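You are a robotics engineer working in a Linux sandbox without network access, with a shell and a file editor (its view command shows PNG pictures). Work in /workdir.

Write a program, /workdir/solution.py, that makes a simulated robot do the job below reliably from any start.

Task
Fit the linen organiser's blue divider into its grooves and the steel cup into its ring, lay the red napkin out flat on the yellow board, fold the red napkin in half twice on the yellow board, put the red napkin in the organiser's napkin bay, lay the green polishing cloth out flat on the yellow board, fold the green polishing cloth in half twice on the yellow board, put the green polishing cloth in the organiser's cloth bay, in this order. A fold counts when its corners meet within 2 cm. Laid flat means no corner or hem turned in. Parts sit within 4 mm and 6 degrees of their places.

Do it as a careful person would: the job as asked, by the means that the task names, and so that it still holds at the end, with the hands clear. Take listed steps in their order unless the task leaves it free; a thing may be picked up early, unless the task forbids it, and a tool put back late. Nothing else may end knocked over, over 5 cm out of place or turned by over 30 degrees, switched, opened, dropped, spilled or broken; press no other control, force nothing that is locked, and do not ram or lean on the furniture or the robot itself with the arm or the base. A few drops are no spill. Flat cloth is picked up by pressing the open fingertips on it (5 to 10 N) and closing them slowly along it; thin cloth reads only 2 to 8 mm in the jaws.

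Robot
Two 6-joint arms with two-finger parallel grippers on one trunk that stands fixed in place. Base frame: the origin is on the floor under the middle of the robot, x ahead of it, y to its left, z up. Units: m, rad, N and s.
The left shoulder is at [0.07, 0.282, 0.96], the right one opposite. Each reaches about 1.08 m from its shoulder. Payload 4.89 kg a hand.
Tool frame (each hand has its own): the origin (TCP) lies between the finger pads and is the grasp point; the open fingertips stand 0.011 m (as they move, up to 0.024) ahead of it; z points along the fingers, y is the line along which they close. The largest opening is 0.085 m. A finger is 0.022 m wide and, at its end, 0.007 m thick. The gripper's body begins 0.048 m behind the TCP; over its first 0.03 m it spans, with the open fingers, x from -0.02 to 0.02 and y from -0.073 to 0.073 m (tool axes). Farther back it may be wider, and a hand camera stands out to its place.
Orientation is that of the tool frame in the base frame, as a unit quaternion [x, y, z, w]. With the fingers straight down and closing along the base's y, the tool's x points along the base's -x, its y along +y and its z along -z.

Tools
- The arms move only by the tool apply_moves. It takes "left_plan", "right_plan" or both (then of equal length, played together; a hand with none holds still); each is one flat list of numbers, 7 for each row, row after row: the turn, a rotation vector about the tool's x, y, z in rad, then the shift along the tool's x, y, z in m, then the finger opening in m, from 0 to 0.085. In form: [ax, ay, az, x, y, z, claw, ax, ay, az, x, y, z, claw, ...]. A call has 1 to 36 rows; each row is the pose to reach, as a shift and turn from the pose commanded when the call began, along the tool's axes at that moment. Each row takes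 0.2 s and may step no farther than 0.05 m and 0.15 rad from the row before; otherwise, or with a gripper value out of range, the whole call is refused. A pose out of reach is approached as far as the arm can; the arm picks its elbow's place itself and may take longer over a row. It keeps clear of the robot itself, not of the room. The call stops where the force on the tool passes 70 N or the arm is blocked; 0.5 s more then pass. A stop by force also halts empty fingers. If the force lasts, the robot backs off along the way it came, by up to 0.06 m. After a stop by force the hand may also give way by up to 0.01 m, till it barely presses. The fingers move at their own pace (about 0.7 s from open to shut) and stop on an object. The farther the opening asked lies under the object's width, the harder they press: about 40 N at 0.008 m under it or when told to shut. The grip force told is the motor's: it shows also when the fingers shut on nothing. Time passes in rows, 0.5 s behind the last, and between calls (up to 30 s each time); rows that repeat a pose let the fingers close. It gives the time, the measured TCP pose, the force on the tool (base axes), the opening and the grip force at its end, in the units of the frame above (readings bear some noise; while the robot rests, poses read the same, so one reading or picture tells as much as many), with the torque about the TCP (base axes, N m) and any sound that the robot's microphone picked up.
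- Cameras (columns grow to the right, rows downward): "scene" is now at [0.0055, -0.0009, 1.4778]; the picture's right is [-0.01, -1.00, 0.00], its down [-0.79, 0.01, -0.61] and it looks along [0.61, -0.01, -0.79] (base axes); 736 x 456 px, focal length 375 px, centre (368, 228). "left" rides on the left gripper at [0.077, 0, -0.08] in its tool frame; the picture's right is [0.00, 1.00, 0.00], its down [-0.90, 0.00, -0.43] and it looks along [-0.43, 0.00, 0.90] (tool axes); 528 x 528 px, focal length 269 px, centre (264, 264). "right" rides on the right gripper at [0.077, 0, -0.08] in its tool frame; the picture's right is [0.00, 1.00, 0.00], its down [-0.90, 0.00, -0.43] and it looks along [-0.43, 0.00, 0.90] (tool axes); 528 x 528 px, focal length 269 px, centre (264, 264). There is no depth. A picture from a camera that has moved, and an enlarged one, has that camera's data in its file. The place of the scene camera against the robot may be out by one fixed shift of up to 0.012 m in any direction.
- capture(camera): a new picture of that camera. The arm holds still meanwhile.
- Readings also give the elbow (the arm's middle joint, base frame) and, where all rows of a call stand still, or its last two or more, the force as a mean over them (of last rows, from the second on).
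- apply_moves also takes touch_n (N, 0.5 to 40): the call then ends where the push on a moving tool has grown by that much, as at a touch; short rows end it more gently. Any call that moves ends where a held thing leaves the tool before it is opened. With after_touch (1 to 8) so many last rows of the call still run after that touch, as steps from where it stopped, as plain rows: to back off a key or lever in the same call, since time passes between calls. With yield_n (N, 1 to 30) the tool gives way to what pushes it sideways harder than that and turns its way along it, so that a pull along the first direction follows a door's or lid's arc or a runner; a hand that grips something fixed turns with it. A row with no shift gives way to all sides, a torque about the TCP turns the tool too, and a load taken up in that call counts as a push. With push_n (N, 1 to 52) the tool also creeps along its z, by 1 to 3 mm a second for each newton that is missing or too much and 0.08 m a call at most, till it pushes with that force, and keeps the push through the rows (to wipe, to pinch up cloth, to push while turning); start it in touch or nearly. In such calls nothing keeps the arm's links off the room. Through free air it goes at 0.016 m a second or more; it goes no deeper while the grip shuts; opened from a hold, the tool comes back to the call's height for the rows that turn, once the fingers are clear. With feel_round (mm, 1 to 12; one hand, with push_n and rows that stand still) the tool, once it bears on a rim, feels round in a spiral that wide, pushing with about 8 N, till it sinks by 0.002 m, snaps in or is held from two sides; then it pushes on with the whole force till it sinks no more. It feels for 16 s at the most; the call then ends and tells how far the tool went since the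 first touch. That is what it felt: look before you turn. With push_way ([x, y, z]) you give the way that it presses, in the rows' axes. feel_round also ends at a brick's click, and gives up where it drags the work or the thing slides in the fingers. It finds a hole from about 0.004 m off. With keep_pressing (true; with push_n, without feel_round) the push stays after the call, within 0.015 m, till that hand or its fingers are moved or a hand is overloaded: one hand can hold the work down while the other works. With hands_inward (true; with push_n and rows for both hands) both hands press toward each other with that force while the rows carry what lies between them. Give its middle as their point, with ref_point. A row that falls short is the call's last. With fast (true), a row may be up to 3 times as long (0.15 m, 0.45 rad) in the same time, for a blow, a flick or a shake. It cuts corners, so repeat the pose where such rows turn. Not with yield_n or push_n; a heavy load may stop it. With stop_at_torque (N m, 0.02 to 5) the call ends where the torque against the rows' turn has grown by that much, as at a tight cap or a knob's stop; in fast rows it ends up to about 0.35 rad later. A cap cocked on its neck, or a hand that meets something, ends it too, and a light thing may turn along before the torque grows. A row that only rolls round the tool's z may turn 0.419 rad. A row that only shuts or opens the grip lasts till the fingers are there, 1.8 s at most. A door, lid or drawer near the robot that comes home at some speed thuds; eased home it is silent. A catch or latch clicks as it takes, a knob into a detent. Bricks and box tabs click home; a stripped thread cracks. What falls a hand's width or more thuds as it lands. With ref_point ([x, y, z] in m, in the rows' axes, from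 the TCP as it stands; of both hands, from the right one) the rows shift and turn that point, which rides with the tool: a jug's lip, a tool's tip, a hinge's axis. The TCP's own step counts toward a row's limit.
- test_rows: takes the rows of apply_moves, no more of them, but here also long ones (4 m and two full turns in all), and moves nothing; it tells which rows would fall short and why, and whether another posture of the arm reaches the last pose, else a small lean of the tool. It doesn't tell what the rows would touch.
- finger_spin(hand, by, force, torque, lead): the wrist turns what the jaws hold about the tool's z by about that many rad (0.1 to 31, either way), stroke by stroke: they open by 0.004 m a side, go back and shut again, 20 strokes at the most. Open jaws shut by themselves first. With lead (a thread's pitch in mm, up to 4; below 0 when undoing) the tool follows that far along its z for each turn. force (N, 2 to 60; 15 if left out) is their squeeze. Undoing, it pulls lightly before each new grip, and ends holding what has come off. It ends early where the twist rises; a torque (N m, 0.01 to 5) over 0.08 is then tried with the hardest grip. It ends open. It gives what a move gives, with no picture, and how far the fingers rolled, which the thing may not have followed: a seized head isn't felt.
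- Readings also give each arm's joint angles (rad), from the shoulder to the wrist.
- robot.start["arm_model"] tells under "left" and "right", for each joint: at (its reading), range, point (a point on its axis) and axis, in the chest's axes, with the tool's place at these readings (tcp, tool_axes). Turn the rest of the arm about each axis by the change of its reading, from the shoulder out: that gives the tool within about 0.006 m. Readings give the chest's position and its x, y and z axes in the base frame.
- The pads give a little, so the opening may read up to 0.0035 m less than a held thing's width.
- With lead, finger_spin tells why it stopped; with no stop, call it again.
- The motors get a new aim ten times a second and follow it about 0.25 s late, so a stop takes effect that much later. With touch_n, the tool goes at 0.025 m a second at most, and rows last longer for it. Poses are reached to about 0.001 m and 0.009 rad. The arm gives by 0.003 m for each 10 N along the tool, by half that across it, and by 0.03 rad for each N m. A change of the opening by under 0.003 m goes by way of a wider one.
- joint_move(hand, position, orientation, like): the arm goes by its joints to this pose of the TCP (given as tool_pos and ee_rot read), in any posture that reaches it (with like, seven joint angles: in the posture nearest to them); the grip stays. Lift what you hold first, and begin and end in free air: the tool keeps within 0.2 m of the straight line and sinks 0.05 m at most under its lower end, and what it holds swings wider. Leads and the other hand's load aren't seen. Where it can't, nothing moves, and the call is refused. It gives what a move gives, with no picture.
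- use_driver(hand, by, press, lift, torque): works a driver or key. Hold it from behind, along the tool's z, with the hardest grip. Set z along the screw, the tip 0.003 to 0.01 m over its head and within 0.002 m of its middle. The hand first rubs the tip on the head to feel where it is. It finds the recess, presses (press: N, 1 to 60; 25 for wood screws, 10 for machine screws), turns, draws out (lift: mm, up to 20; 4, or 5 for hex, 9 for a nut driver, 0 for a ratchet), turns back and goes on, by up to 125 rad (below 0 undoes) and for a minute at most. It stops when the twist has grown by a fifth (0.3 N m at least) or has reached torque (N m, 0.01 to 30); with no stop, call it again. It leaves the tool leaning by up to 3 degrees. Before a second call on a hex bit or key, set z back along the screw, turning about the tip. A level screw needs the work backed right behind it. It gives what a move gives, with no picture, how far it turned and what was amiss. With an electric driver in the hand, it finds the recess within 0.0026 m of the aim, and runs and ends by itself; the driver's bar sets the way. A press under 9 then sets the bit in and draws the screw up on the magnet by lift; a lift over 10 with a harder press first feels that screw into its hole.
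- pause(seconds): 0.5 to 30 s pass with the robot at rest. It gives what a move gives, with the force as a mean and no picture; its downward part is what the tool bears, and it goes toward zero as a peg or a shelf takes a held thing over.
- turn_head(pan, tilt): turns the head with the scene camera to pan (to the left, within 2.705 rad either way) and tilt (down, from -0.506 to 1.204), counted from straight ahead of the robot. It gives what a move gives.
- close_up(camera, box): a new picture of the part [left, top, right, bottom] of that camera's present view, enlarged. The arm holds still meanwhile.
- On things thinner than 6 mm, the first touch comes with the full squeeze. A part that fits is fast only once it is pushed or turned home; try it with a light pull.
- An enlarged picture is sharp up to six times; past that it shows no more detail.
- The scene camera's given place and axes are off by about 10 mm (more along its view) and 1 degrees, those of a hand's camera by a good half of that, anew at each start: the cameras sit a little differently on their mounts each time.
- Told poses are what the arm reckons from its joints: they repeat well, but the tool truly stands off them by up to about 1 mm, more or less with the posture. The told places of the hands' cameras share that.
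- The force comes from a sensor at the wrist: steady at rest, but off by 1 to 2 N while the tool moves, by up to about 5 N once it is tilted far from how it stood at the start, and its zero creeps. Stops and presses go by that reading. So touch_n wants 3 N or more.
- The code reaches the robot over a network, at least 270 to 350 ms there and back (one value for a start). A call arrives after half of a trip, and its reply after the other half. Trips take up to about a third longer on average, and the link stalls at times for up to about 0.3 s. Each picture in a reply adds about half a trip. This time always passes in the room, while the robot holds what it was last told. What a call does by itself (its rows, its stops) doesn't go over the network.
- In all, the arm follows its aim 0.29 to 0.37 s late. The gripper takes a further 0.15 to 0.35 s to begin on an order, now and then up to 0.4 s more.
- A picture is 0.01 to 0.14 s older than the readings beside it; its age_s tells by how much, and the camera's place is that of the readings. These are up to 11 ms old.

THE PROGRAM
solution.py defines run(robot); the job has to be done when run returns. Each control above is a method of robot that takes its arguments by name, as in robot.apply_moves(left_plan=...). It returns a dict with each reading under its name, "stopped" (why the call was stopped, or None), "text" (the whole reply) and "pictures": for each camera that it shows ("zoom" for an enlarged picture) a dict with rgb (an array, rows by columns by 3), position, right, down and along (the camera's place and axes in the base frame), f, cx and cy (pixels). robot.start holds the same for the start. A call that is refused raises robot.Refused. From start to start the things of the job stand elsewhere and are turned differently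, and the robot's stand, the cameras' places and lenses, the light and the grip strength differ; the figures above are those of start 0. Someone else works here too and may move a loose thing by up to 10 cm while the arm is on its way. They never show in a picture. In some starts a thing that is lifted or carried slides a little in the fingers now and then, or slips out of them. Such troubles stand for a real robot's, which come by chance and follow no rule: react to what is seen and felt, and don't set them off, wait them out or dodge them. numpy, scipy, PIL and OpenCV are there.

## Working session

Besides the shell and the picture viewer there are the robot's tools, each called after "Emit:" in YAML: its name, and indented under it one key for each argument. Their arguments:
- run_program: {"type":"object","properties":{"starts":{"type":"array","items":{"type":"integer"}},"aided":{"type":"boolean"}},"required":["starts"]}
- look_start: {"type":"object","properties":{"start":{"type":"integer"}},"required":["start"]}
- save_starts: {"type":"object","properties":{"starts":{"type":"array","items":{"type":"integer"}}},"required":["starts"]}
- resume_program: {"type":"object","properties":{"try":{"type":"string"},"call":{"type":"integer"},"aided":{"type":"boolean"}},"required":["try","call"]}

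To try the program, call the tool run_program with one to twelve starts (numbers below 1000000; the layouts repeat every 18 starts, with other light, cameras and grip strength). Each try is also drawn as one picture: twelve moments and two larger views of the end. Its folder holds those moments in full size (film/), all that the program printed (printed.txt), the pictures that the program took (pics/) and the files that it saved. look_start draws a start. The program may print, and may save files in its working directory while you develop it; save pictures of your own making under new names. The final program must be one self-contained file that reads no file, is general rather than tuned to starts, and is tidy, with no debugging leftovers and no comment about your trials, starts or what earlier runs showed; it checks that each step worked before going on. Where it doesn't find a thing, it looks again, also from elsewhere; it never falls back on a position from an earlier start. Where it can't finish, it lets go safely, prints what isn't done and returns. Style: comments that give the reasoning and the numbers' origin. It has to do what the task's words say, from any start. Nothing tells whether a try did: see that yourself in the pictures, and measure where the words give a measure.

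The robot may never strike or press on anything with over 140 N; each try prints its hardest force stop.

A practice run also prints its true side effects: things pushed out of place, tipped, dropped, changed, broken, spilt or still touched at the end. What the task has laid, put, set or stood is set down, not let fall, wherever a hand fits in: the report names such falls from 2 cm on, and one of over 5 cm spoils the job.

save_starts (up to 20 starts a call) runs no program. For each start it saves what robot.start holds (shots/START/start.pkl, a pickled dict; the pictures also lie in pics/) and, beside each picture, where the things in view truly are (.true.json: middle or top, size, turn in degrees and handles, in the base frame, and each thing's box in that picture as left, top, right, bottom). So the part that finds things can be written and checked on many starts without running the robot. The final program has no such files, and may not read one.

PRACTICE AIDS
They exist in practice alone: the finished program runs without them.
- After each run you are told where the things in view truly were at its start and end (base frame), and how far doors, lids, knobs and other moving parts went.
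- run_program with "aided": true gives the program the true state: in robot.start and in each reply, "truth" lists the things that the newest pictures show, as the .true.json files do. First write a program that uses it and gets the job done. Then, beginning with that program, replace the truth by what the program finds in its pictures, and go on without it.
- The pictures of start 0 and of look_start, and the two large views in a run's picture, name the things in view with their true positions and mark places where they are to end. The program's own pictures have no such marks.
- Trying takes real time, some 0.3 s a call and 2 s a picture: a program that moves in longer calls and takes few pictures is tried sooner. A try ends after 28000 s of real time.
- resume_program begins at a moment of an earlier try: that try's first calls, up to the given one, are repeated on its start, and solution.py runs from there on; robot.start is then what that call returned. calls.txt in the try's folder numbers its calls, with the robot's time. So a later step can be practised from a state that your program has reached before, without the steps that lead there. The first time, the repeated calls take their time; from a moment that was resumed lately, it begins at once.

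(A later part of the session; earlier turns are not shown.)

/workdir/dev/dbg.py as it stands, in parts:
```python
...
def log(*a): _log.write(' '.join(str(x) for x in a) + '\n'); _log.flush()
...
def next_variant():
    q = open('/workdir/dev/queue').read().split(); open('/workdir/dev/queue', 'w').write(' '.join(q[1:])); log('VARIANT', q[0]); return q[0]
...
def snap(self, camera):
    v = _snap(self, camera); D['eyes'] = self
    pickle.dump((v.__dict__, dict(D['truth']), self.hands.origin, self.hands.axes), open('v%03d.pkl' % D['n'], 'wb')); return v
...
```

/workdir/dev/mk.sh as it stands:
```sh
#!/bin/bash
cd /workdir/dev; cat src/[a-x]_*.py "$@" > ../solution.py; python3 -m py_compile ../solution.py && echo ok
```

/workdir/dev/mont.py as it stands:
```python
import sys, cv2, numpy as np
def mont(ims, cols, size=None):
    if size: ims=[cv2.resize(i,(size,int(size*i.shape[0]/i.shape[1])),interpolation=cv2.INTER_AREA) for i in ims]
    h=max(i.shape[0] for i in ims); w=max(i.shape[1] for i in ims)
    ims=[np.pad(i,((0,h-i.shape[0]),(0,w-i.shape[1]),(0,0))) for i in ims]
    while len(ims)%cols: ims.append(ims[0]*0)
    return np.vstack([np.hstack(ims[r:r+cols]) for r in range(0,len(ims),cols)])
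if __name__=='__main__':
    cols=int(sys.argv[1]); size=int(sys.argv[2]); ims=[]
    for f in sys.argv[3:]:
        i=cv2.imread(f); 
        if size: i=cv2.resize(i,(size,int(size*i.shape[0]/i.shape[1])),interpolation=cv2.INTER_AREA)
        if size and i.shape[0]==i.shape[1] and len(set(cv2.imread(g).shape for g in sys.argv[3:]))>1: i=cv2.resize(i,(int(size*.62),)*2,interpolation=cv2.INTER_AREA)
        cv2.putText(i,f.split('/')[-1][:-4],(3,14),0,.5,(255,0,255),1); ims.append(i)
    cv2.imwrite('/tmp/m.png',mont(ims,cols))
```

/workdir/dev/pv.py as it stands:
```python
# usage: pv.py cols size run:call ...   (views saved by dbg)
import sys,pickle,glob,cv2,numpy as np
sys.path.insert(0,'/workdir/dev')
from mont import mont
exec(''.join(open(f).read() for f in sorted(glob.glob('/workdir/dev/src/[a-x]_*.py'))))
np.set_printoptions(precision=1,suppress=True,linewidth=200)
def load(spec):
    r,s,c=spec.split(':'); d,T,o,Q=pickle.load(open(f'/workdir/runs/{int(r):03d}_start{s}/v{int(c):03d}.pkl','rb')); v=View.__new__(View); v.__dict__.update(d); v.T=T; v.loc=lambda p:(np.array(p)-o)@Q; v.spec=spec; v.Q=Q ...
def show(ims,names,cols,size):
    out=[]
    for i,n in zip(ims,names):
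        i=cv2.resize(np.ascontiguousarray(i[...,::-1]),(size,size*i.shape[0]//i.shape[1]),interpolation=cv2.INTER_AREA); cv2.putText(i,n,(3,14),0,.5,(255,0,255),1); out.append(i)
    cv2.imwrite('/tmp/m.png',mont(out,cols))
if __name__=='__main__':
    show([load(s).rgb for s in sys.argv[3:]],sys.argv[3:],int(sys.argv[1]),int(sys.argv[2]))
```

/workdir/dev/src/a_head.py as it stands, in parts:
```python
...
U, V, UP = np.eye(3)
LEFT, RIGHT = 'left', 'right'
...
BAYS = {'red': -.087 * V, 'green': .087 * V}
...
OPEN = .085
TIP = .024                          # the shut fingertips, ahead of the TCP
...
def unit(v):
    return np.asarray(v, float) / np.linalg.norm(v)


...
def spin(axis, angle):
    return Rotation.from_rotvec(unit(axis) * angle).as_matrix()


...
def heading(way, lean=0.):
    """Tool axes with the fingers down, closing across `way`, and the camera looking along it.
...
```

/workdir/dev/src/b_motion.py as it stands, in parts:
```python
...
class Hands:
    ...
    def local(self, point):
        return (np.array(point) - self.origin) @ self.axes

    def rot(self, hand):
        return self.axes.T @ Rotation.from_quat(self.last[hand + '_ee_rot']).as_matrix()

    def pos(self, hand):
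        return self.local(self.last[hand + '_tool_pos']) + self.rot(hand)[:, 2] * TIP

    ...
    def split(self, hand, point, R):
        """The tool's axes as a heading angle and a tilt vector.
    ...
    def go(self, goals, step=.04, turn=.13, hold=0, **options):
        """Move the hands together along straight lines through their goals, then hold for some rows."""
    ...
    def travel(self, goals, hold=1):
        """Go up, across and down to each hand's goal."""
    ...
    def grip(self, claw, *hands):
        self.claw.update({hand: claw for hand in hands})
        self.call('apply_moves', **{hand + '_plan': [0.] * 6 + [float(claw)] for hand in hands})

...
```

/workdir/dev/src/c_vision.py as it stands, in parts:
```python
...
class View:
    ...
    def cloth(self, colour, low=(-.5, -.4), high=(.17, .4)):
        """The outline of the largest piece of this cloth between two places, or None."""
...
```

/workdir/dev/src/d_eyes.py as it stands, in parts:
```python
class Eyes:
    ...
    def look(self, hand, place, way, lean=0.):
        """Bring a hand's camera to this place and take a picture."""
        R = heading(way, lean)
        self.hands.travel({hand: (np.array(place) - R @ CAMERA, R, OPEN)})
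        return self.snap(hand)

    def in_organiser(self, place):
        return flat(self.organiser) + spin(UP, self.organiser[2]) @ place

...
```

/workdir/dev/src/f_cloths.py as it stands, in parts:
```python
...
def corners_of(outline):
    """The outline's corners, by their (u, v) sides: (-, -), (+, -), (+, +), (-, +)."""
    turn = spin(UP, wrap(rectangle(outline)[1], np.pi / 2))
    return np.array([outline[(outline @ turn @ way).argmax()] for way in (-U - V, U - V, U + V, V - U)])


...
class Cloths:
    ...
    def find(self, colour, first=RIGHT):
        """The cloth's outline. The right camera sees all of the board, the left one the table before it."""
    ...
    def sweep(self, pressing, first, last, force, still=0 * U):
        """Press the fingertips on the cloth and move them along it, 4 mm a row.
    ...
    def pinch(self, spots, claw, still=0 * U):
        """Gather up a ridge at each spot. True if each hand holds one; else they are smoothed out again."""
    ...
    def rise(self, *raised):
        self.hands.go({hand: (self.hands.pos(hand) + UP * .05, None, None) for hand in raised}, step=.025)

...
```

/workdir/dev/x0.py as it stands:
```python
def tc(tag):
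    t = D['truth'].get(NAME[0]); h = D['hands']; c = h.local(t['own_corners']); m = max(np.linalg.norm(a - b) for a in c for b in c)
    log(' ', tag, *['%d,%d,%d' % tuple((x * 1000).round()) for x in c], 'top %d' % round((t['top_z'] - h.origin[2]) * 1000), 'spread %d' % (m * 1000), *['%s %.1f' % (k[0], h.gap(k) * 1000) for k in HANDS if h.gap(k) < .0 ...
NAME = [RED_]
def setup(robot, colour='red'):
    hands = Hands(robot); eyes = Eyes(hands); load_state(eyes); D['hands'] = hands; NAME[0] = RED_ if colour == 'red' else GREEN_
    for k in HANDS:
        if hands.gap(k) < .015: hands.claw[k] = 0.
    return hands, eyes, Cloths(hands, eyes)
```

```bash
cd /workdir; cat $(ls -d runs/* | tail -1)/log.txt
```

```text
VARIANT 7,.085,.22
press [4 4 5 5] v [-11 -12] top 19 | l g86 z3.2 Fu-0.4 Fz7.0 Tv17 | r g86 z3.5 Fu-0.2 Fz6.3 Tv-6
80 [ 8  2  1 10] v [-12 -11] top 21 | l g78 z4.1 Fu0.1 Fz8.2 Tv13 | r g79 z4.2 Fu0.0 Fz7.9 Tv4
75 [12  1 -1 12] v [-12 -11] top 23 | l g74 z3.9 Fu-0.1 Fz8.1 Tv28 | r g74 z4.5 Fu0.8 Fz5.6 Tv-0
70 [15 -1 -3 16] v [-13 -11] top 20 | l g69 z4.1 Fu-0.6 Fz8.2 Tv2 | r g70 z4.5 Fu-0.1 Fz6.4 Tv-1
65 [16 -2 -6 17] v [-13 -10] top 22 | l g64 z4.2 Fu-0.2 Fz7.8 Tv7 | r g63 z4.2 Fu-0.1 Fz6.8 Tv-1
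55 [ 21  -6 -11  22] v [-13  -9] top 25 | l g53 z4.0 Fu-0.5 Fz8.1 Tv18 | r g54 z4.3 Fu0.1 Fz6.7 Tv4
45 [ 25  -7 -15  27] v [-18 -11] top 29 | l g43 z3.7 Fu-1.2 Fz8.6 Tv9 | r g43 z4.0 Fu-0.4 Fz7.0 Tv-3
35 [ 30 -10 -21  31] v [-21  -9] top 31 | l g33 z3.9 Fu-0.5 Fz6.1 Tv8 | r g34 z4.1 Fu-0.6 Fz7.0 Tv-19
25 [ 36 -12 -28  37] v [-25  -8] top 31 | l g23 z3.9 Fu-0.8 Fz7.9 Tv4 | r g23 z4.0 Fu0.3 Fz6.5 Tv-17
15 [ 41 -18 -29  42] v [-27 -12] top 32 | l g12 z3.8 Fu-0.6 Fz6.0 Tv3 | r g15 z4.0 Fu-0.6 Fz7.1 Tv-7
5 [ 47 -22 -30  47] v [-33 -16] top 30 | l g4 z3.6 Fu-1.4 Fz8.3 Tv13 | r g4 z3.7 Fu0.1 Fz7.0 Tv-4
0 [ 47 -23 -29  47] v [-32 -15] top 31 | l g3 z3.4 Fu-2.0 Fz8.2 Tv4 | r g3 z3.6 Fu0.3 Fz6.6 Tv1
shut [ 47 -23 -29  47] v [-32 -15] top 31 | l g3 z3.4 Fu-1.8 Fz8.1 Tv7 | r g3 z3.6 Fu0.3 Fz6.8 Tv1
```

```bash
cd /workdir/dev; cat > x4.py <<'E'
def cs(): return D['hands'].local(D['truth'][NAME[0]]['own_corners'])
def rows_to(hands, k, point, R, claw):
    R0 = hands.rot(k); return [float(x) for x in (*Rotation.from_matrix(R0.T @ R).as_rotvec(), *(point - R[:, 2] * TIP - hands.pos(k) + R0[:, 2] * TIP) @ R0, claw)]
def run(robot):
    hands, eyes, cl = setup(robot)
    try:
        m = np.array([0, -.06, .08])
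        hands.travel({LEFT: (m + V * .09, heading(-V, .22), OPEN), RIGHT: (m - V * .09, heading(V, .22), OPEN)})
        for lean in (0, .1, .2, .3, .4, .5):
            res = []
            for sep in (.14, .12, .1, .085, .07, .06, .05, .04, .03):
                t = robot.test_rows(left_plan=rows_to(hands, LEFT, m + V * sep / 2, heading(-V, lean), OPEN), right_plan=rows_to(hands, RIGHT, m - V * sep / 2, heading(V, lean), OPEN))['text']
                if 'meet' in t or 'short' in t.split('\n')[0] and 'no row' not in t.lower(): break
                res.append(sep)
            log(lean, res[-1:], t[:200].replace('\n', ' '))
    except Exception: log(traceback.format_exc())
E
./mk.sh dbg.py x0.py x4.py
```

```text
ok
```

Emit:
resume_program:
  try: "029_start111"
  call: 171
  aided: true

```text
start 111: the program ran to its end; ended at 444 s after 51 calls; force stops 0; side effects: none; picture: runs/033_start111/film.png
truly, at the start (base frame, m): divider middle [0.796, 0.122, 0.773], turned -44.0 degrees; straw cup middle [0.684, 0.228, 0.775], turned 147.0 degrees; red napkin middle [0.421, 0.115, 0.74], its own corners [[0.251, 0.095, 0.709], [0.443, -0.061, 0.74], [0.592, 0.143, 0.746], [0.39, 0.287, 0.74]], 100% lying open; yellow board top [0.651, -0.01, 0.744], turned -45.0 degrees; organiser's napkin bay top [0.799, -0.229, 0.745], turned -45.0 degrees; green polishing cloth middle [0.553, 0.311, 0.738], its own corners [[0.377, 0.292, 0.707], [0.549, 0.128, 0.742], [0.733, 0.314, 0.741], [0.562, 0.476, 0.703]], 98% lying open; organiser's cloth bay top [0.922, -0.106, 0.745], turned -45.0 degrees; measure leaflet middle [0.885, 0.529, 0.873], turned 45.0 degrees; linen organiser middle [0.84, -0.147, 0.757], turned -45.0 degrees
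truly, at the end (base frame, m): divider middle [0.863, -0.169, 0.772], turned -45.0 degrees; straw cup middle [0.884, 0.015, 0.78], turned 142.0 degrees; red napkin middle [0.615, -0.055, 0.746], its own corners [[0.565, 0.077, 0.745], [0.743, -0.098, 0.745], [0.745, -0.096, 0.746], [0.564, 0.075, 0.746]], 52% lying open; yellow board top [0.651, -0.01, 0.744], turned -45.0 degrees; green polishing cloth middle [0.772, 0.118, 0.748], its own corners [[0.591, 0.144, 0.745], [0.759, -0.054, 0.745], [0.844, 0.077, 0.741], [0.792, 0.291, 0.741]], 89% lying open; organiser's cloth bay top [0.924, -0.108, 0.745], turned -45.0 degrees; linen organiser middle [0.841, -0.148, 0.757], turned -45.0 degrees; valve spring middle [0.933, 0.17, 0.763], turned 135.0 degrees; chamber seal middle [0.993, 0.11, 0.761], turned 135.0 degrees; drying board middle [0.993, 0.166, 0.756], turned 45.0 degrees; plunger middle [0.99, 0.226, 0.777], turned 135.0 degrees
```

```bash
cd /workdir; cat $(ls -d runs/* | tail -1)/log.txt
```

```text
0 [0.085] left hand would fall short: row 1 (row 1: the arm would meet the other arm; short by 0.007 m and 0.035 rad; another posture of the arm reaches the last pose)
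0.1 [0.04] left hand would fall short: row 1 (row 1: the arm would meet the other arm; short by 0.004 m and 0.0 rad; another posture of the arm reaches the last pose)
0.2 [0.03] every row is in reach
0.3 [0.03] every row is in reach
0.4 [0.03] every row is in reach
0.5 [0.03] every row is in reach
```

```bash
cd /workdir/dev; cat > x5.py <<'E'
def cs(): return D['hands'].local(D['truth'][NAME[0]]['own_corners'])
def run(robot):
    hands, eyes, cl = setup(robot)
    try:
        N, claw, lL, lR, dL, dR, anchor = map(float, next_variant().split(','))
        corners = corners_of(eyes.snap(RIGHT).cloth('red')); c = cs(); cl.PINCH = N
        ends = (corners[0] + corners[1]) / 2, (corners[2] + corners[3]) / 2
        line = np.cross(UP, unit(corners[1] + corners[2] - corners[0] - corners[3]))
        spots = {LEFT: (ends[1] - line * dL + UP * .002, heading(-line, lL)), RIGHT: (ends[1] - line * dR + UP * .002, heading(line, lR))}
        trail = np.cross(line, UP)
        cl.pinch(spots, claw); eyes.snap(LEFT); tc('pinched'); log('    moved', np.round((cs() - c)[:, 0] * 1000), np.round((cs() - c)[:, 1] * 1000), 'dist', np.round((cs() - hands.pos(LEFT)) @ trail * 1000))
        ridge, roll = claw / 2, .6
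        hang, starts = .125 - ridge, {hand: (hands.pos(hand), hands.rot(hand)) for hand in spots}; end = -hang - .005
        def through(stops, step, hold=0):
            hands.go({hand: [(point + trail * x + UP * z, spin(np.cross(-UP, trail), roll * part) @ R, None) for x, z, part in stops] for hand, (point, R) in starts.items()}, step=step, hold=hold)
        through([(0, hang + .02, 0), (end + hang + .05, hang + .02, 0)], .015, 2); tc('up')
        through([(end + hang + .04, hang - .004, 0), (end + hang + .01, hang - .012, .3), (end + hang * .55, hang * .5, .7), (end, .015, 1)], .012); tc('down'); eyes.snap(LEFT)
        hands.grip(.03, *spots)
        through([(end - ridge - .02, .024, 1), (end - ridge - .04, .07, 1)], .01)
        corners = corners_of(cl.find('red')); tc('FOLDED')
        way = unit(corners[0] + corners[1] - corners[2] - corners[3]); side = np.cross(UP, way); R = heading(way); cl.PINCH = 8
        point = corners[2] + way * .05 - side * .062 + UP * .004
        cl.pinch({RIGHT: (point, R)}, OPEN, side * anchor); tc('held'); eyes.snap(RIGHT)
        bay = eyes.in_organiser(BAYS['red']) + UP * .005 + V * .012 + U * anchor * .0425
        hands.go({RIGHT: (hands.pos(RIGHT) + UP * .09, None, None)}, step=.015); hands.go({RIGHT: (bay + UP * .09, heading(-V), None)}, step=.025, hold=3)
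        hands.go({RIGHT: (bay + UP * .003, None, None)}, step=.01); tc('set')
        cl.sweep([RIGHT], 0, OPEN, 8, U * anchor); cl.rise(RIGHT); eyes.look(RIGHT, bay + UP * .2 + V * .06, -V); tc('STOWED')
    except Exception: log(traceback.format_exc())
E
./mk.sh dbg.py x0.py x5.py; echo "7,.085,.28,.28,.030,.094,1 10,.06,.28,.28,.030,.094,0 8,.07,.1,.44,.025,.093,1" > queue
cat > lvn.sh <<'E'
#!/bin/bash
# last n runs: logs and views
cd /workdir; ds=$(ls -d runs/* | tail -$1); for d in $ds; do echo $d; grep -v "as much as" $d/log.txt | grep -v "TRUE\|seen" | cut -c1-170; done
python3 dev/pv.py ${2:-5} ${3:-300} $(for d in $ds; do ls $d/v*.pkl | tail -n +${4:-1}; done | sed 's/runs.\([0-9]*\)_start\([0-9]*\).v\([0-9]*\).pkl/\1:\2:\3/')
E
chmod +x lvn.sh
```

```text
ok
```

Emit:
resume_program:
  try: "029_start111"
  call: 171
  aided: true

```text
start 111: the program ran to its end; ended at 503 s after 26 calls; force stops 0; side effects: none; picture: runs/034_start111/film.png
truly, at the start (base frame, m): divider middle [0.796, 0.122, 0.773], turned -44.0 degrees; straw cup middle [0.684, 0.228, 0.775], turned 147.0 degrees; red napkin middle [0.421, 0.115, 0.74], its own corners [[0.251, 0.095, 0.709], [0.443, -0.061, 0.74], [0.592, 0.143, 0.746], [0.39, 0.287, 0.74]], 100% lying open; yellow board top [0.651, -0.01, 0.744], turned -45.0 degrees; organiser's napkin bay top [0.799, -0.229, 0.745], turned -45.0 degrees; green polishing cloth middle [0.553, 0.311, 0.738], its own corners [[0.377, 0.292, 0.707], [0.549, 0.128, 0.742], [0.733, 0.314, 0.741], [0.562, 0.476, 0.703]], 98% lying open; organiser's cloth bay top [0.922, -0.106, 0.745], turned -45.0 degrees; measure leaflet middle [0.885, 0.529, 0.873], turned 45.0 degrees; linen organiser middle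 [0.84, -0.147, 0.757], turned -45.0 degrees
truly, at the end (base frame, m): divider middle [0.863, -0.169, 0.772], turned -45.0 degrees; straw cup middle [0.884, 0.015, 0.78], turned 142.0 degrees; red napkin middle [0.807, -0.237, 0.753], its own corners [[0.884, -0.249, 0.746], [0.886, -0.245, 0.747], [0.889, -0.228, 0.746], [0.872, -0.232, 0.747]], 27% lying open; yellow board top [0.651, -0.01, 0.744], turned -45.0 degrees; organiser's napkin bay top [0.8, -0.23, 0.745], turned -45.0 degrees; green polishing cloth middle [0.772, 0.118, 0.748], its own corners [[0.591, 0.144, 0.745], [0.759, -0.054, 0.745], [0.844, 0.077, 0.741], [0.792, 0.291, 0.741]], 89% lying open; organiser's cloth bay top [0.924, -0.108, 0.745], turned -45.0 degrees; linen organiser middle [0.841, -0.148, 0.757], turned -45.0 degrees; chamber seal middle [0.993, 0.11, 0.761], turned 135.0 degrees
```

Emit:
resume_program:
  try: "029_start111"
  call: 171
  aided: true

```text
start 111: the program ran to its end; ended at 510 s after 26 calls; force stops 0; side effects: none; picture: runs/035_start111/film.png
truly, at the start (base frame, m): divider middle [0.796, 0.122, 0.773], turned -44.0 degrees; straw cup middle [0.684, 0.228, 0.775], turned 147.0 degrees; red napkin middle [0.421, 0.115, 0.74], its own corners [[0.251, 0.095, 0.709], [0.443, -0.061, 0.74], [0.592, 0.143, 0.746], [0.39, 0.287, 0.74]], 100% lying open; yellow board top [0.651, -0.01, 0.744], turned -45.0 degrees; organiser's napkin bay top [0.799, -0.229, 0.745], turned -45.0 degrees; green polishing cloth middle [0.553, 0.311, 0.738], its own corners [[0.377, 0.292, 0.707], [0.549, 0.128, 0.742], [0.733, 0.314, 0.741], [0.562, 0.476, 0.703]], 98% lying open; organiser's cloth bay top [0.922, -0.106, 0.745],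 turned -45.0 degrees; measure leaflet middle [0.885, 0.529, 0.873], turned 45.0 degrees; linen organiser middle [0.84, -0.147, 0.757], turned -45.0 degrees
truly, at the end (base frame, m): divider middle [0.863, -0.169, 0.772], turned -45.0 degrees; straw cup middle [0.884, 0.015, 0.78], turned 142.0 degrees; red napkin middle [0.804, -0.229, 0.752], its own corners [[0.876, -0.233, 0.747], [0.879, -0.23, 0.748], [0.883, -0.226, 0.753], [0.873, -0.233, 0.746]], 25% lying open; yellow board top [0.651, -0.01, 0.744], turned -45.0 degrees; organiser's napkin bay top [0.8, -0.23, 0.745], turned -45.0 degrees; green polishing cloth middle [0.772, 0.118, 0.748], its own corners [[0.591, 0.144, 0.745], [0.759, -0.054, 0.745], [0.844, 0.077, 0.741], [0.792, 0.291, 0.741]], 89% lying open; organiser's cloth bay top [0.924, -0.108, 0.745], turned -45.0 degrees; linen organiser middle [0.841, -0.148, 0.757], turned -45.0 degrees; chamber seal middle [0.993, 0.11, 0.761], turned 135.0 degrees
```

Emit:
resume_program:
  try: "029_start111"
  call: 171
  aided: true

```text
start 111: the program ran to its end; ended at 497 s after 26 calls; force stops 0; side effects: none; picture: runs/036_start111/film.png
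truly, at the start (base frame, m): divider middle [0.796, 0.122, 0.773], turned -44.0 degrees; straw cup middle [0.684, 0.228, 0.775], turned 147.0 degrees; red napkin middle [0.421, 0.115, 0.74], its own corners [[0.251, 0.095, 0.709], [0.443, -0.061, 0.74], [0.592, 0.143, 0.746], [0.39, 0.287, 0.74]], 100% lying open; yellow board top [0.651, -0.01, 0.744], turned -45.0 degrees; organiser's napkin bay top [0.799, -0.229, 0.745], turned -45.0 degrees; green polishing cloth middle [0.553, 0.311, 0.738], its own corners [[0.377, 0.292, 0.707], [0.549, 0.128, 0.742], [0.733, 0.314, 0.741], [0.562, 0.476, 0.703]], 98% lying open; organiser's cloth bay top [0.922, -0.106, 0.745], turned -45.0 degrees; measure leaflet middle [0.885, 0.529, 0.873], turned 45.0 degrees; linen organiser middle [0.84, -0.147, 0.757], turned -45.0 degrees
truly, at the end (base frame, m): divider middle [0.863, -0.169, 0.772], turned -45.0 degrees; straw cup middle [0.884, 0.015, 0.78], turned 142.0 degrees; red napkin middle [0.808, -0.234, 0.753], its own corners [[0.878, -0.235, 0.747], [0.885, -0.239, 0.749], [0.872, -0.257, 0.746], [0.876, -0.233, 0.746]], 24% lying open; yellow board top [0.651, -0.01, 0.744], turned -45.0 degrees; organiser's napkin bay top [0.8, -0.23, 0.745], turned -45.0 degrees; green polishing cloth middle [0.772, 0.118, 0.748], its own corners [[0.591, 0.144, 0.745], [0.759, -0.054, 0.745], [0.844, 0.077, 0.741], [0.792, 0.291, 0.741]], 89% lying open; organiser's cloth bay top [0.924, -0.108, 0.745], turned -45.0 degrees; linen organiser middle [0.841, -0.148, 0.757], turned -45.0 degrees; chamber seal middle [0.993, 0.11, 0.761], turned 135.0 degrees
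```

```bash
cd /workdir; dev/lvn.sh 3 5 300 2
```

```text
runs/034_start111
VARIANT 7,.085,.28,.28,.030,.094,1
  pinched -82,6,1 84,7,1 81,11,2 -70,6,1 top 37 spread 165 l 3.2 r 2.8
    moved [ 42. -42. -45.  52.] [5. 4. 6. 7.] dist [-85.  81.  78. -73.]
  up 42,-3,5 49,-6,12 55,5,22 43,-5,17 top 135 spread 22 l 2.8 r 2.8
  down 8,-8,1 2,0,2 -7,11,4 -12,1,2 top 47 spread 24 l 2.8 r 2.8
  FOLDED 9,-7,1 3,0,2 -5,11,2 -11,2,2 top 28 spread 23
  held 7,-4,1 7,2,1 -1,14,2 -4,-3,0 top 45 spread 20 r 12.0
  set 336,-3,2 334,2,2 316,16,5 310,0,2 top 52 spread 28 r 11.6
  STOWED 333,-4,2 331,0,3 321,14,2 312,-1,3 top 32 spread 21
runs/035_start111
VARIANT 10,.06,.28,.28,.030,.094,0
  pinched -89,7,1 96,2,1 96,5,5 -90,1,1 top 34 spread 185 l 3.2 r 3.2
    moved [ 35. -30. -30.  33.] [ 6. -1. -1.  2.] dist [-93.  92.  92. -93.]
  up 36,2,17 63,4,18 67,4,21 36,-3,21 top 143 spread 31 l 3.2 r 2.4
  down -5,-1,1 -5,4,3 -6,5,5 -13,-3,1 top 43 spread 11 l 3.2 r 2.4
  FOLDED -5,4,1 -5,8,3 -6,11,5 -14,0,1 top 25 spread 13
  held -46,-8,1 -45,-4,2 -43,-1,3 -49,-11,0 top 52 spread 12 r 4.3
  set 277,-1,2 279,3,2 282,7,2 276,-3,1 top 58 spread 11 r 4.3
  STOWED 316,2,3 316,6,4 316,11,9 314,-1,2 top 37 spread 14
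runs/036_start111
VARIANT 8,.07,.1,.44,.025,.093,1
  pinched -89,7,1 94,2,1 94,3,2 -88,4,2 top 31 spread 182 l 2.8 r 2.4
    moved [ 35. -33. -33.  35.] [ 6. -1. -3.  5.] dist [-92.  90.  90. -91.]
  up 51,-3,17 60,0,15 62,1,17 31,-10,18 top 137 spread 32 l 2.8 r 2.4
  down -1,-7,1 -1,3,3 -3,3,4 -11,-10,1 top 41 spread 16 l 2.8 r 2.4
  FOLDED 1,-9,1 2,-1,3 0,0,3 -9,-12,1 top 35 spread 15
  held 2,-21,1 12,-18,2 16,-38,17 -7,-20,0 top 50 spread 33 r 4.3
  set 321,-2,2 330,-1,3 340,-27,9 316,-1,1 top 54 spread 36 r 4.3
  STOWED 318,2,3 326,4,5 330,-18,2 316,2,2 top 33 spread 24
```

View /tmp/m.png

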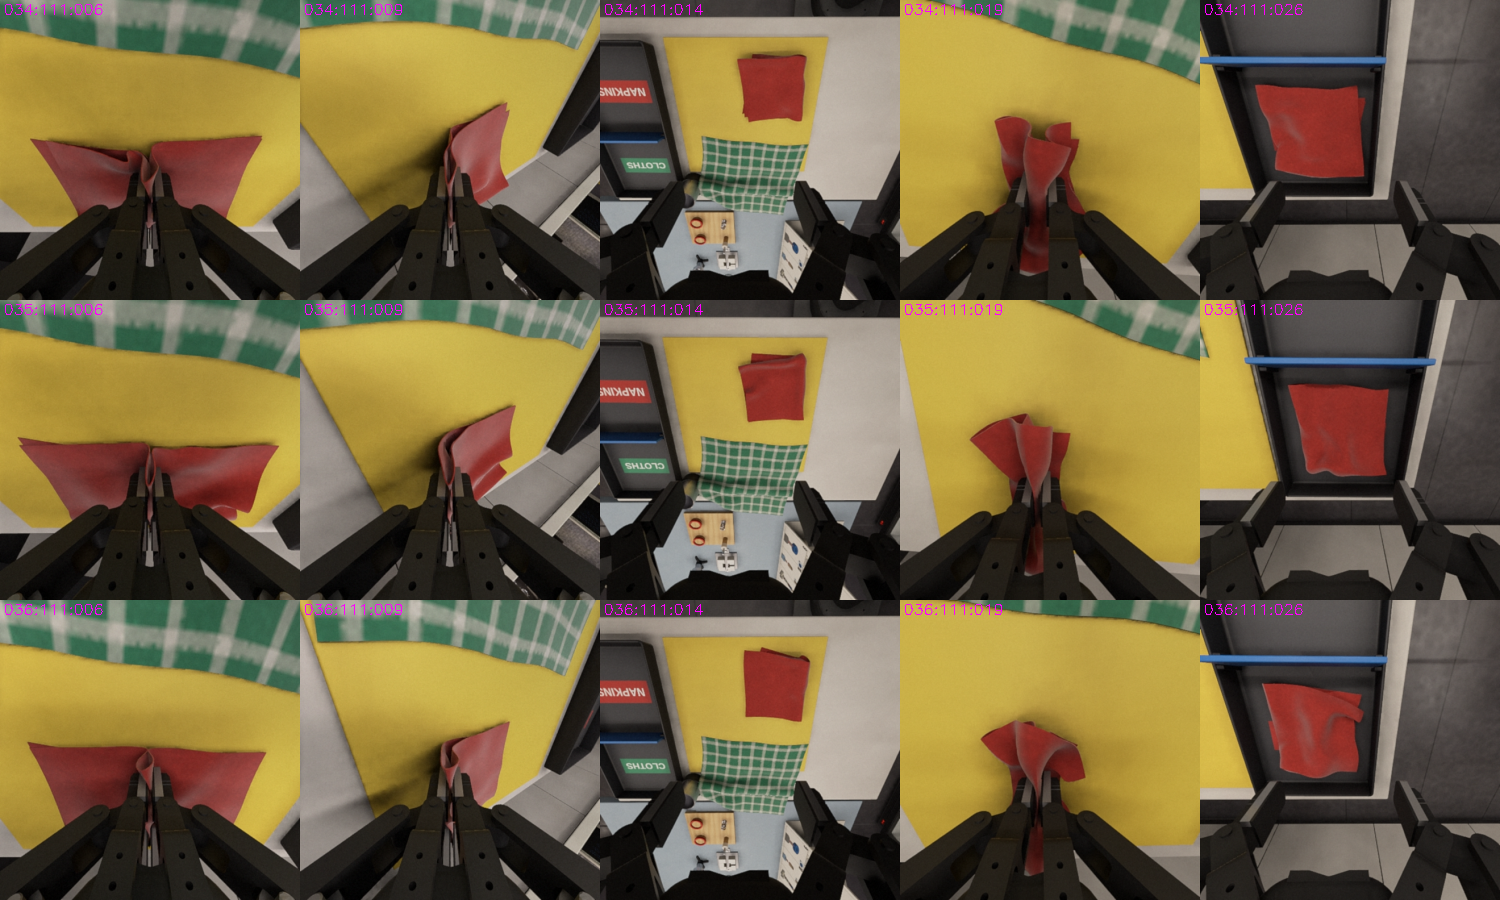

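```bash
cd /workdir; ls; ls dev dev/src; wc -l dev/src/*
```

```text
__pycache__
dev
pics
runs
shots
solution.py
start0
dev:
cal0.py
cal1.py
cal2.py
colours.py
crop.py
dbg.py
e1.py
e10.py
e11.py
e12.py
e2.py
e3.py
e4.py
e5.py
e6.py
e7.py
e8.py
e9.py
kin.py
last.sh
lib0.py
lib1.py
lv.sh
lvn.sh
mk.sh
mont.py
pv.py
queue
src
state
t1.py
t2.py
t3.py
tab.py
tv1.py
tv2.py
tv3.py
tv4.py
use.sh
x0.py
x1.py
x2.py
x3.py
x4.py
x5.py

dev/src:
a_head.py
b_motion.py
c_vision.py
d_eyes.py
e_parts.py
f_cloths.py
   81 dev/src/a_head.py
  164 dev/src/b_motion.py
  189 dev/src/c_vision.py
  124 dev/src/d_eyes.py
  173 dev/src/e_parts.py
  206 dev/src/f_cloths.py
  937 total
```

```bash
cd /workdir/dev/src; cat a_head.py b_motion.py
```

```text
"""Stock the linen organiser: fit the divider and the cup, then fold and stow both cloths.

All places are in the board frame. Its origin is the middle of the yellow board's top, u points to
the organiser, v runs from the napkin bay to the cloth bay, and z is up. A hand's pose is the point
where its shut fingertips meet, with the tool's axes as the columns of a matrix.
"""
import cv2
import numpy as np
from scipy.spatial.transform import Rotation

U, V, UP = np.eye(3)
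LEFT, RIGHT = 'left', 'right'
HANDS = (LEFT, RIGHT)

# The things' own measures (m).
BOARD = np.array([.152, .147])      # half sizes
TABLE = -.004                       # the board is 4 mm thick
LABEL = np.array([.060, .022])      # half sizes of the label on each bay's floor
DIVIDER = np.array([.0825, .0025, .0275])   # half sizes
DIVIDER_FOOT = .002                 # its lower edge while it stands in its rest
CUP_RADIUS, CUP_HEIGHT = .025, .070
CLOTHS = {'red': .25, 'green': .26}         # both are squares
# The organiser, measured from the middle between its grooves.
FLOOR, WALL, RING_TOP = .001, .031, .024
LABELS = {'red': -.090 * V, 'green': .090 * V}
BAYS = {'red': -.087 * V, 'green': .087 * V}
RING = np.array([-.1172, .1440, 0])

# The gripper (m).
OPEN = .085
TIP = .024                          # the shut fingertips, ahead of the TCP
CAMERA = np.array([.077, 0, -.080 - TIP])   # the hand camera, from the shut fingertips
WRIST = .266                        # the wrist, behind the shut fingertips


class Unfinished(Exception):
    """A step could not be done, in spite of its retries."""


def unit(v):
    return np.asarray(v, float) / np.linalg.norm(v)


def flat(p):
    return np.array([p[0], p[1], 0.])


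def spin(axis, angle):
    return Rotation.from_rotvec(unit(axis) * angle).as_matrix()


def bearing(v):
    return float(np.arctan2(v[1], v[0]))


def wrap(angle, period=2 * np.pi):
    return (angle + period / 2) % period - period / 2


def heading(way, lean=0.):
    """Tool axes with the fingers down, closing across `way`, and the camera looking along it.

    A positive lean swings the fingers toward `way`.
    """
    x = -unit(flat(way))
    return np.column_stack([x, np.cross(-UP, x), -UP]) @ spin(-V, lean)


def fit(residuals, guess, spread, gates):
    """Gauss-Newton fit that trusts `guess` within `spread` and ignores residuals over each gate."""
    guess, spread = np.array(guess, float), np.array(spread, float)
    x = guess.copy()
    for gate in gates:
        r = residuals(x)
        slopes = np.column_stack([(residuals(x + step * 1e-3) - r) * 1e3 for step in np.diag(spread)])
        weights = np.clip(1 - (r / gate) ** 2, 0, 1) ** 2 / gate ** 2
        x = x - spread * np.linalg.solve(slopes.T @ (slopes * weights[:, None]) + np.eye(len(x)),
                                         slopes.T @ (weights * r) + (x - guess) / spread)
    return x


# ---------------------------------------------------------------- moving

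class Arm:
    """One arm's kinematics in the base frame, from the model that the robot gives at the start."""

    def __init__(self, model, chest, chest_axes):
        live = [i for i, axis in enumerate(model['axis']) if np.any(axis)]
        self.rest = np.array(model['at'])[live]
        self.limits = np.array(model['range'])[live]
        self.points = np.array(model['point'])[live] @ chest_axes + chest
        self.axes = np.array([unit(model['axis'][i]) for i in live]) @ chest_axes
        self.tcp = np.array(model['tcp']) @ chest_axes + chest
        self.tool = (np.array(model['tool_axes']) @ chest_axes).T

    def forward(self, angles):
        R, shift, points, axes = np.eye(3), np.zeros(3), [], []
        turns = Rotation.from_rotvec(self.axes * (angles - self.rest)[:, None]).as_matrix()
        for turn, point, axis in zip(turns, self.points, self.axes):
            points.append(R @ point + shift)
            axes.append(R @ axis)
            shift = shift + R @ (point - turn @ point)
            R = R @ turn
        return R @ self.tcp + shift, R @ self.tool, np.array(points), np.array(axes)

    def reaches(self, tcp, R):
        """Whether the pose has a posture with the elbow still bent and no joint at its stop."""
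        angles = self.rest.copy()
        for _ in range(30):
            at, turned, points, axes = self.forward(angles)
            error = np.r_[tcp - at, Rotation.from_matrix(R @ turned.T).as_rotvec() * .3]
            if np.linalg.norm(error) < 3e-4:
                angles[5] = wrap(angles[5])
                slack = min((angles - self.limits[:, 0]).min(), (self.limits[:, 1] - angles).min())
                return angles[2] > .25 and slack > .05
            J = np.c_[np.cross(axes, at - points), axes * .3].T
            step = J.T @ np.linalg.solve(J @ J.T + 1e-4 * np.eye(6), error)
            angles += step * min(1, .5 / np.abs(step).max())
            angles[2] = max(angles[2], .02)
        return False


class Hands:
    """Both arms, moved in the board frame. A goal is (point, axes, opening); None keeps a part."""

    PARKS = {LEFT: (np.array([-.40, .10, .19]), heading(U)), RIGHT: (np.array([.08, -.30, .19]), heading(V))}
    CLEAR = .10     # fingertips this high pass over everything on the work table

    def __init__(self, robot):
        self.robot = robot
        self.last = dict(robot.start)
        self.origin, self.axes = np.zeros(3), np.eye(3)
        chest = np.array(self.last['chest position']), np.array(self.last['chest axes'])
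        self.arms = {hand: Arm(self.last['arm_model'][hand], *chest) for hand in HANDS}
        self.claw = {hand: min(OPEN, self.gap(hand)) for hand in HANDS}

    def call(self, control, **arguments):
        reply = getattr(self.robot, control)(**arguments)
        self.last.update(reply)
        return reply

    def local(self, point):
        return (np.array(point) - self.origin) @ self.axes

    def rot(self, hand):
        return self.axes.T @ Rotation.from_quat(self.last[hand + '_ee_rot']).as_matrix()

    def pos(self, hand):
        return self.local(self.last[hand + '_tool_pos']) + self.rot(hand)[:, 2] * TIP

    def gap(self, hand):
        return self.last[hand + '_finger_gap']

    def force(self, hand):
        return np.array(self.last[hand + '_ft_force']) @ self.axes

    def reaches(self, hand, point, R):
        return self.arms[hand].reaches(self.origin + self.axes @ (point - R[:, 2] * TIP), self.axes @ R)

    def outward(self, hand, point):
        """The level way from the arm's first joint to the point."""
        return flat(point - self.local(self.arms[hand].points[0]))

    def down(self, hand):
        """Straight down, in the hand's axes."""
        return [float(x) for x in -self.rot(hand)[2]]

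    def play(self, paths, **options):
        """Run each hand's list of goals as rows. Returns why it stopped early, or None."""
        count = max(map(len, paths.values()))
        for first in range(0, count, 36):
            plans = {}
            for hand, path in paths.items():
                R0 = self.rot(hand)
                tcp = self.pos(hand) - R0[:, 2] * TIP
                rows = []
                for point, R, claw in (path + path[-1:] * (count - len(path)))[first:first + 36]:
                    rows += [*Rotation.from_matrix(R0.T @ R).as_rotvec(), *(point - R[:, 2] * TIP - tcp) @ R0, claw]
                    self.claw[hand] = claw
                plans[hand + '_plan'] = [float(x) for x in rows]
            stopped = self.call('apply_moves', **plans, **options)['stopped']
            if stopped:
                return stopped
        return None

    def split(self, hand, point, R):
        """The tool's axes as a heading angle and a tilt vector.

        The wrist cannot roll through the heading that faces the arm's own base, so the angle is
        counted from the opposite one. The wrist stands 0.127 m beside the plane of the arm.
        """
        hinge = np.cross(-UP, R[:, 2])
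        sine = np.linalg.norm(hinge)
        tilt = hinge / max(sine, 1e-9) * np.arctan2(sine, -R[2, 2])
        way = -(Rotation.from_rotvec(-tilt).as_matrix() @ R)[:, 0]
        out = self.outward(hand, point - R[:, 2] * WRIST)
        middle = bearing(out) + (1 if hand == LEFT else -1) * np.arcsin(.127 / np.linalg.norm(out))
        return np.r_[middle + wrap(bearing(way) - middle), tilt]

    def go(self, goals, step=.04, turn=.13, hold=0, **options):
        """Move the hands together along straight lines through their goals, then hold for some rows."""
        goals = {hand: goal if isinstance(goal, list) else [goal] for hand, goal in goals.items()}
        paths = {hand: [(self.pos(hand), self.rot(hand), self.claw[hand])] for hand in goals}
        for leg in range(max(map(len, goals.values()))):
            legs, rows = {}, 1
            for hand, goal in goals.items():
                a = paths[hand][-1]
                b = [old if new is None else new for old, new in zip(a, goal[min(leg, len(goal) - 1)])]
                start = self.split(hand, *a[:2])
                change = self.split(hand, *b[:2]) - start
                angle = np.linalg.norm(change)
                rows = max(rows, (np.linalg.norm(b[0] - a[0]) + TIP * angle) / step, angle / turn)
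                legs[hand] = a[0], b[0] - a[0], start, change, b[2]
            rows = int(np.ceil(rows))
            for hand, (point, shift, start, change, claw) in legs.items():
                for part in np.arange(1, rows + 1) / rows:
                    angle, *tilt = start + change * part
                    R = Rotation.from_rotvec(tilt).as_matrix() @ heading([np.cos(angle), np.sin(angle)])
                    paths[hand].append((point + shift * part, R, claw))
        return self.play({hand: path[1:] + path[-1:] * hold for hand, path in paths.items()}, **options)

    def travel(self, goals, hold=1):
        """Go up, across and down to each hand's goal."""
        def raised(point):
            return flat(point) + UP * max(point[2], self.CLEAR)
        stopped = self.go({hand: [(raised(self.pos(hand)), None, None), (raised(point), R, claw), (point, R, claw)]
                           for hand, (point, R, claw) in goals.items()}, step=.045, hold=hold)
        if stopped and 'left the tool' not in stopped:
            raise Unfinished('an arm was stopped on its way: ' + stopped)

    def park(self, *hands):
        away = [hand for hand in hands if np.linalg.norm(self.pos(hand) - self.PARKS[hand][0]) > .02]
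        if away:
            self.travel({hand: (*self.PARKS[hand], OPEN) for hand in away}, hold=0)

    def grip(self, claw, *hands):
        self.claw.update({hand: claw for hand in hands})
        self.call('apply_moves', **{hand + '_plan': [0.] * 6 + [float(claw)] for hand in hands})

    def press(self, hand, force, rows, **options):
        """Creep straight down until the hand pushes with this force."""
        return self.play({hand: [(self.pos(hand), self.rot(hand), self.claw[hand])] * rows},
                         push_n=force, push_way=self.down(hand), **options)
```

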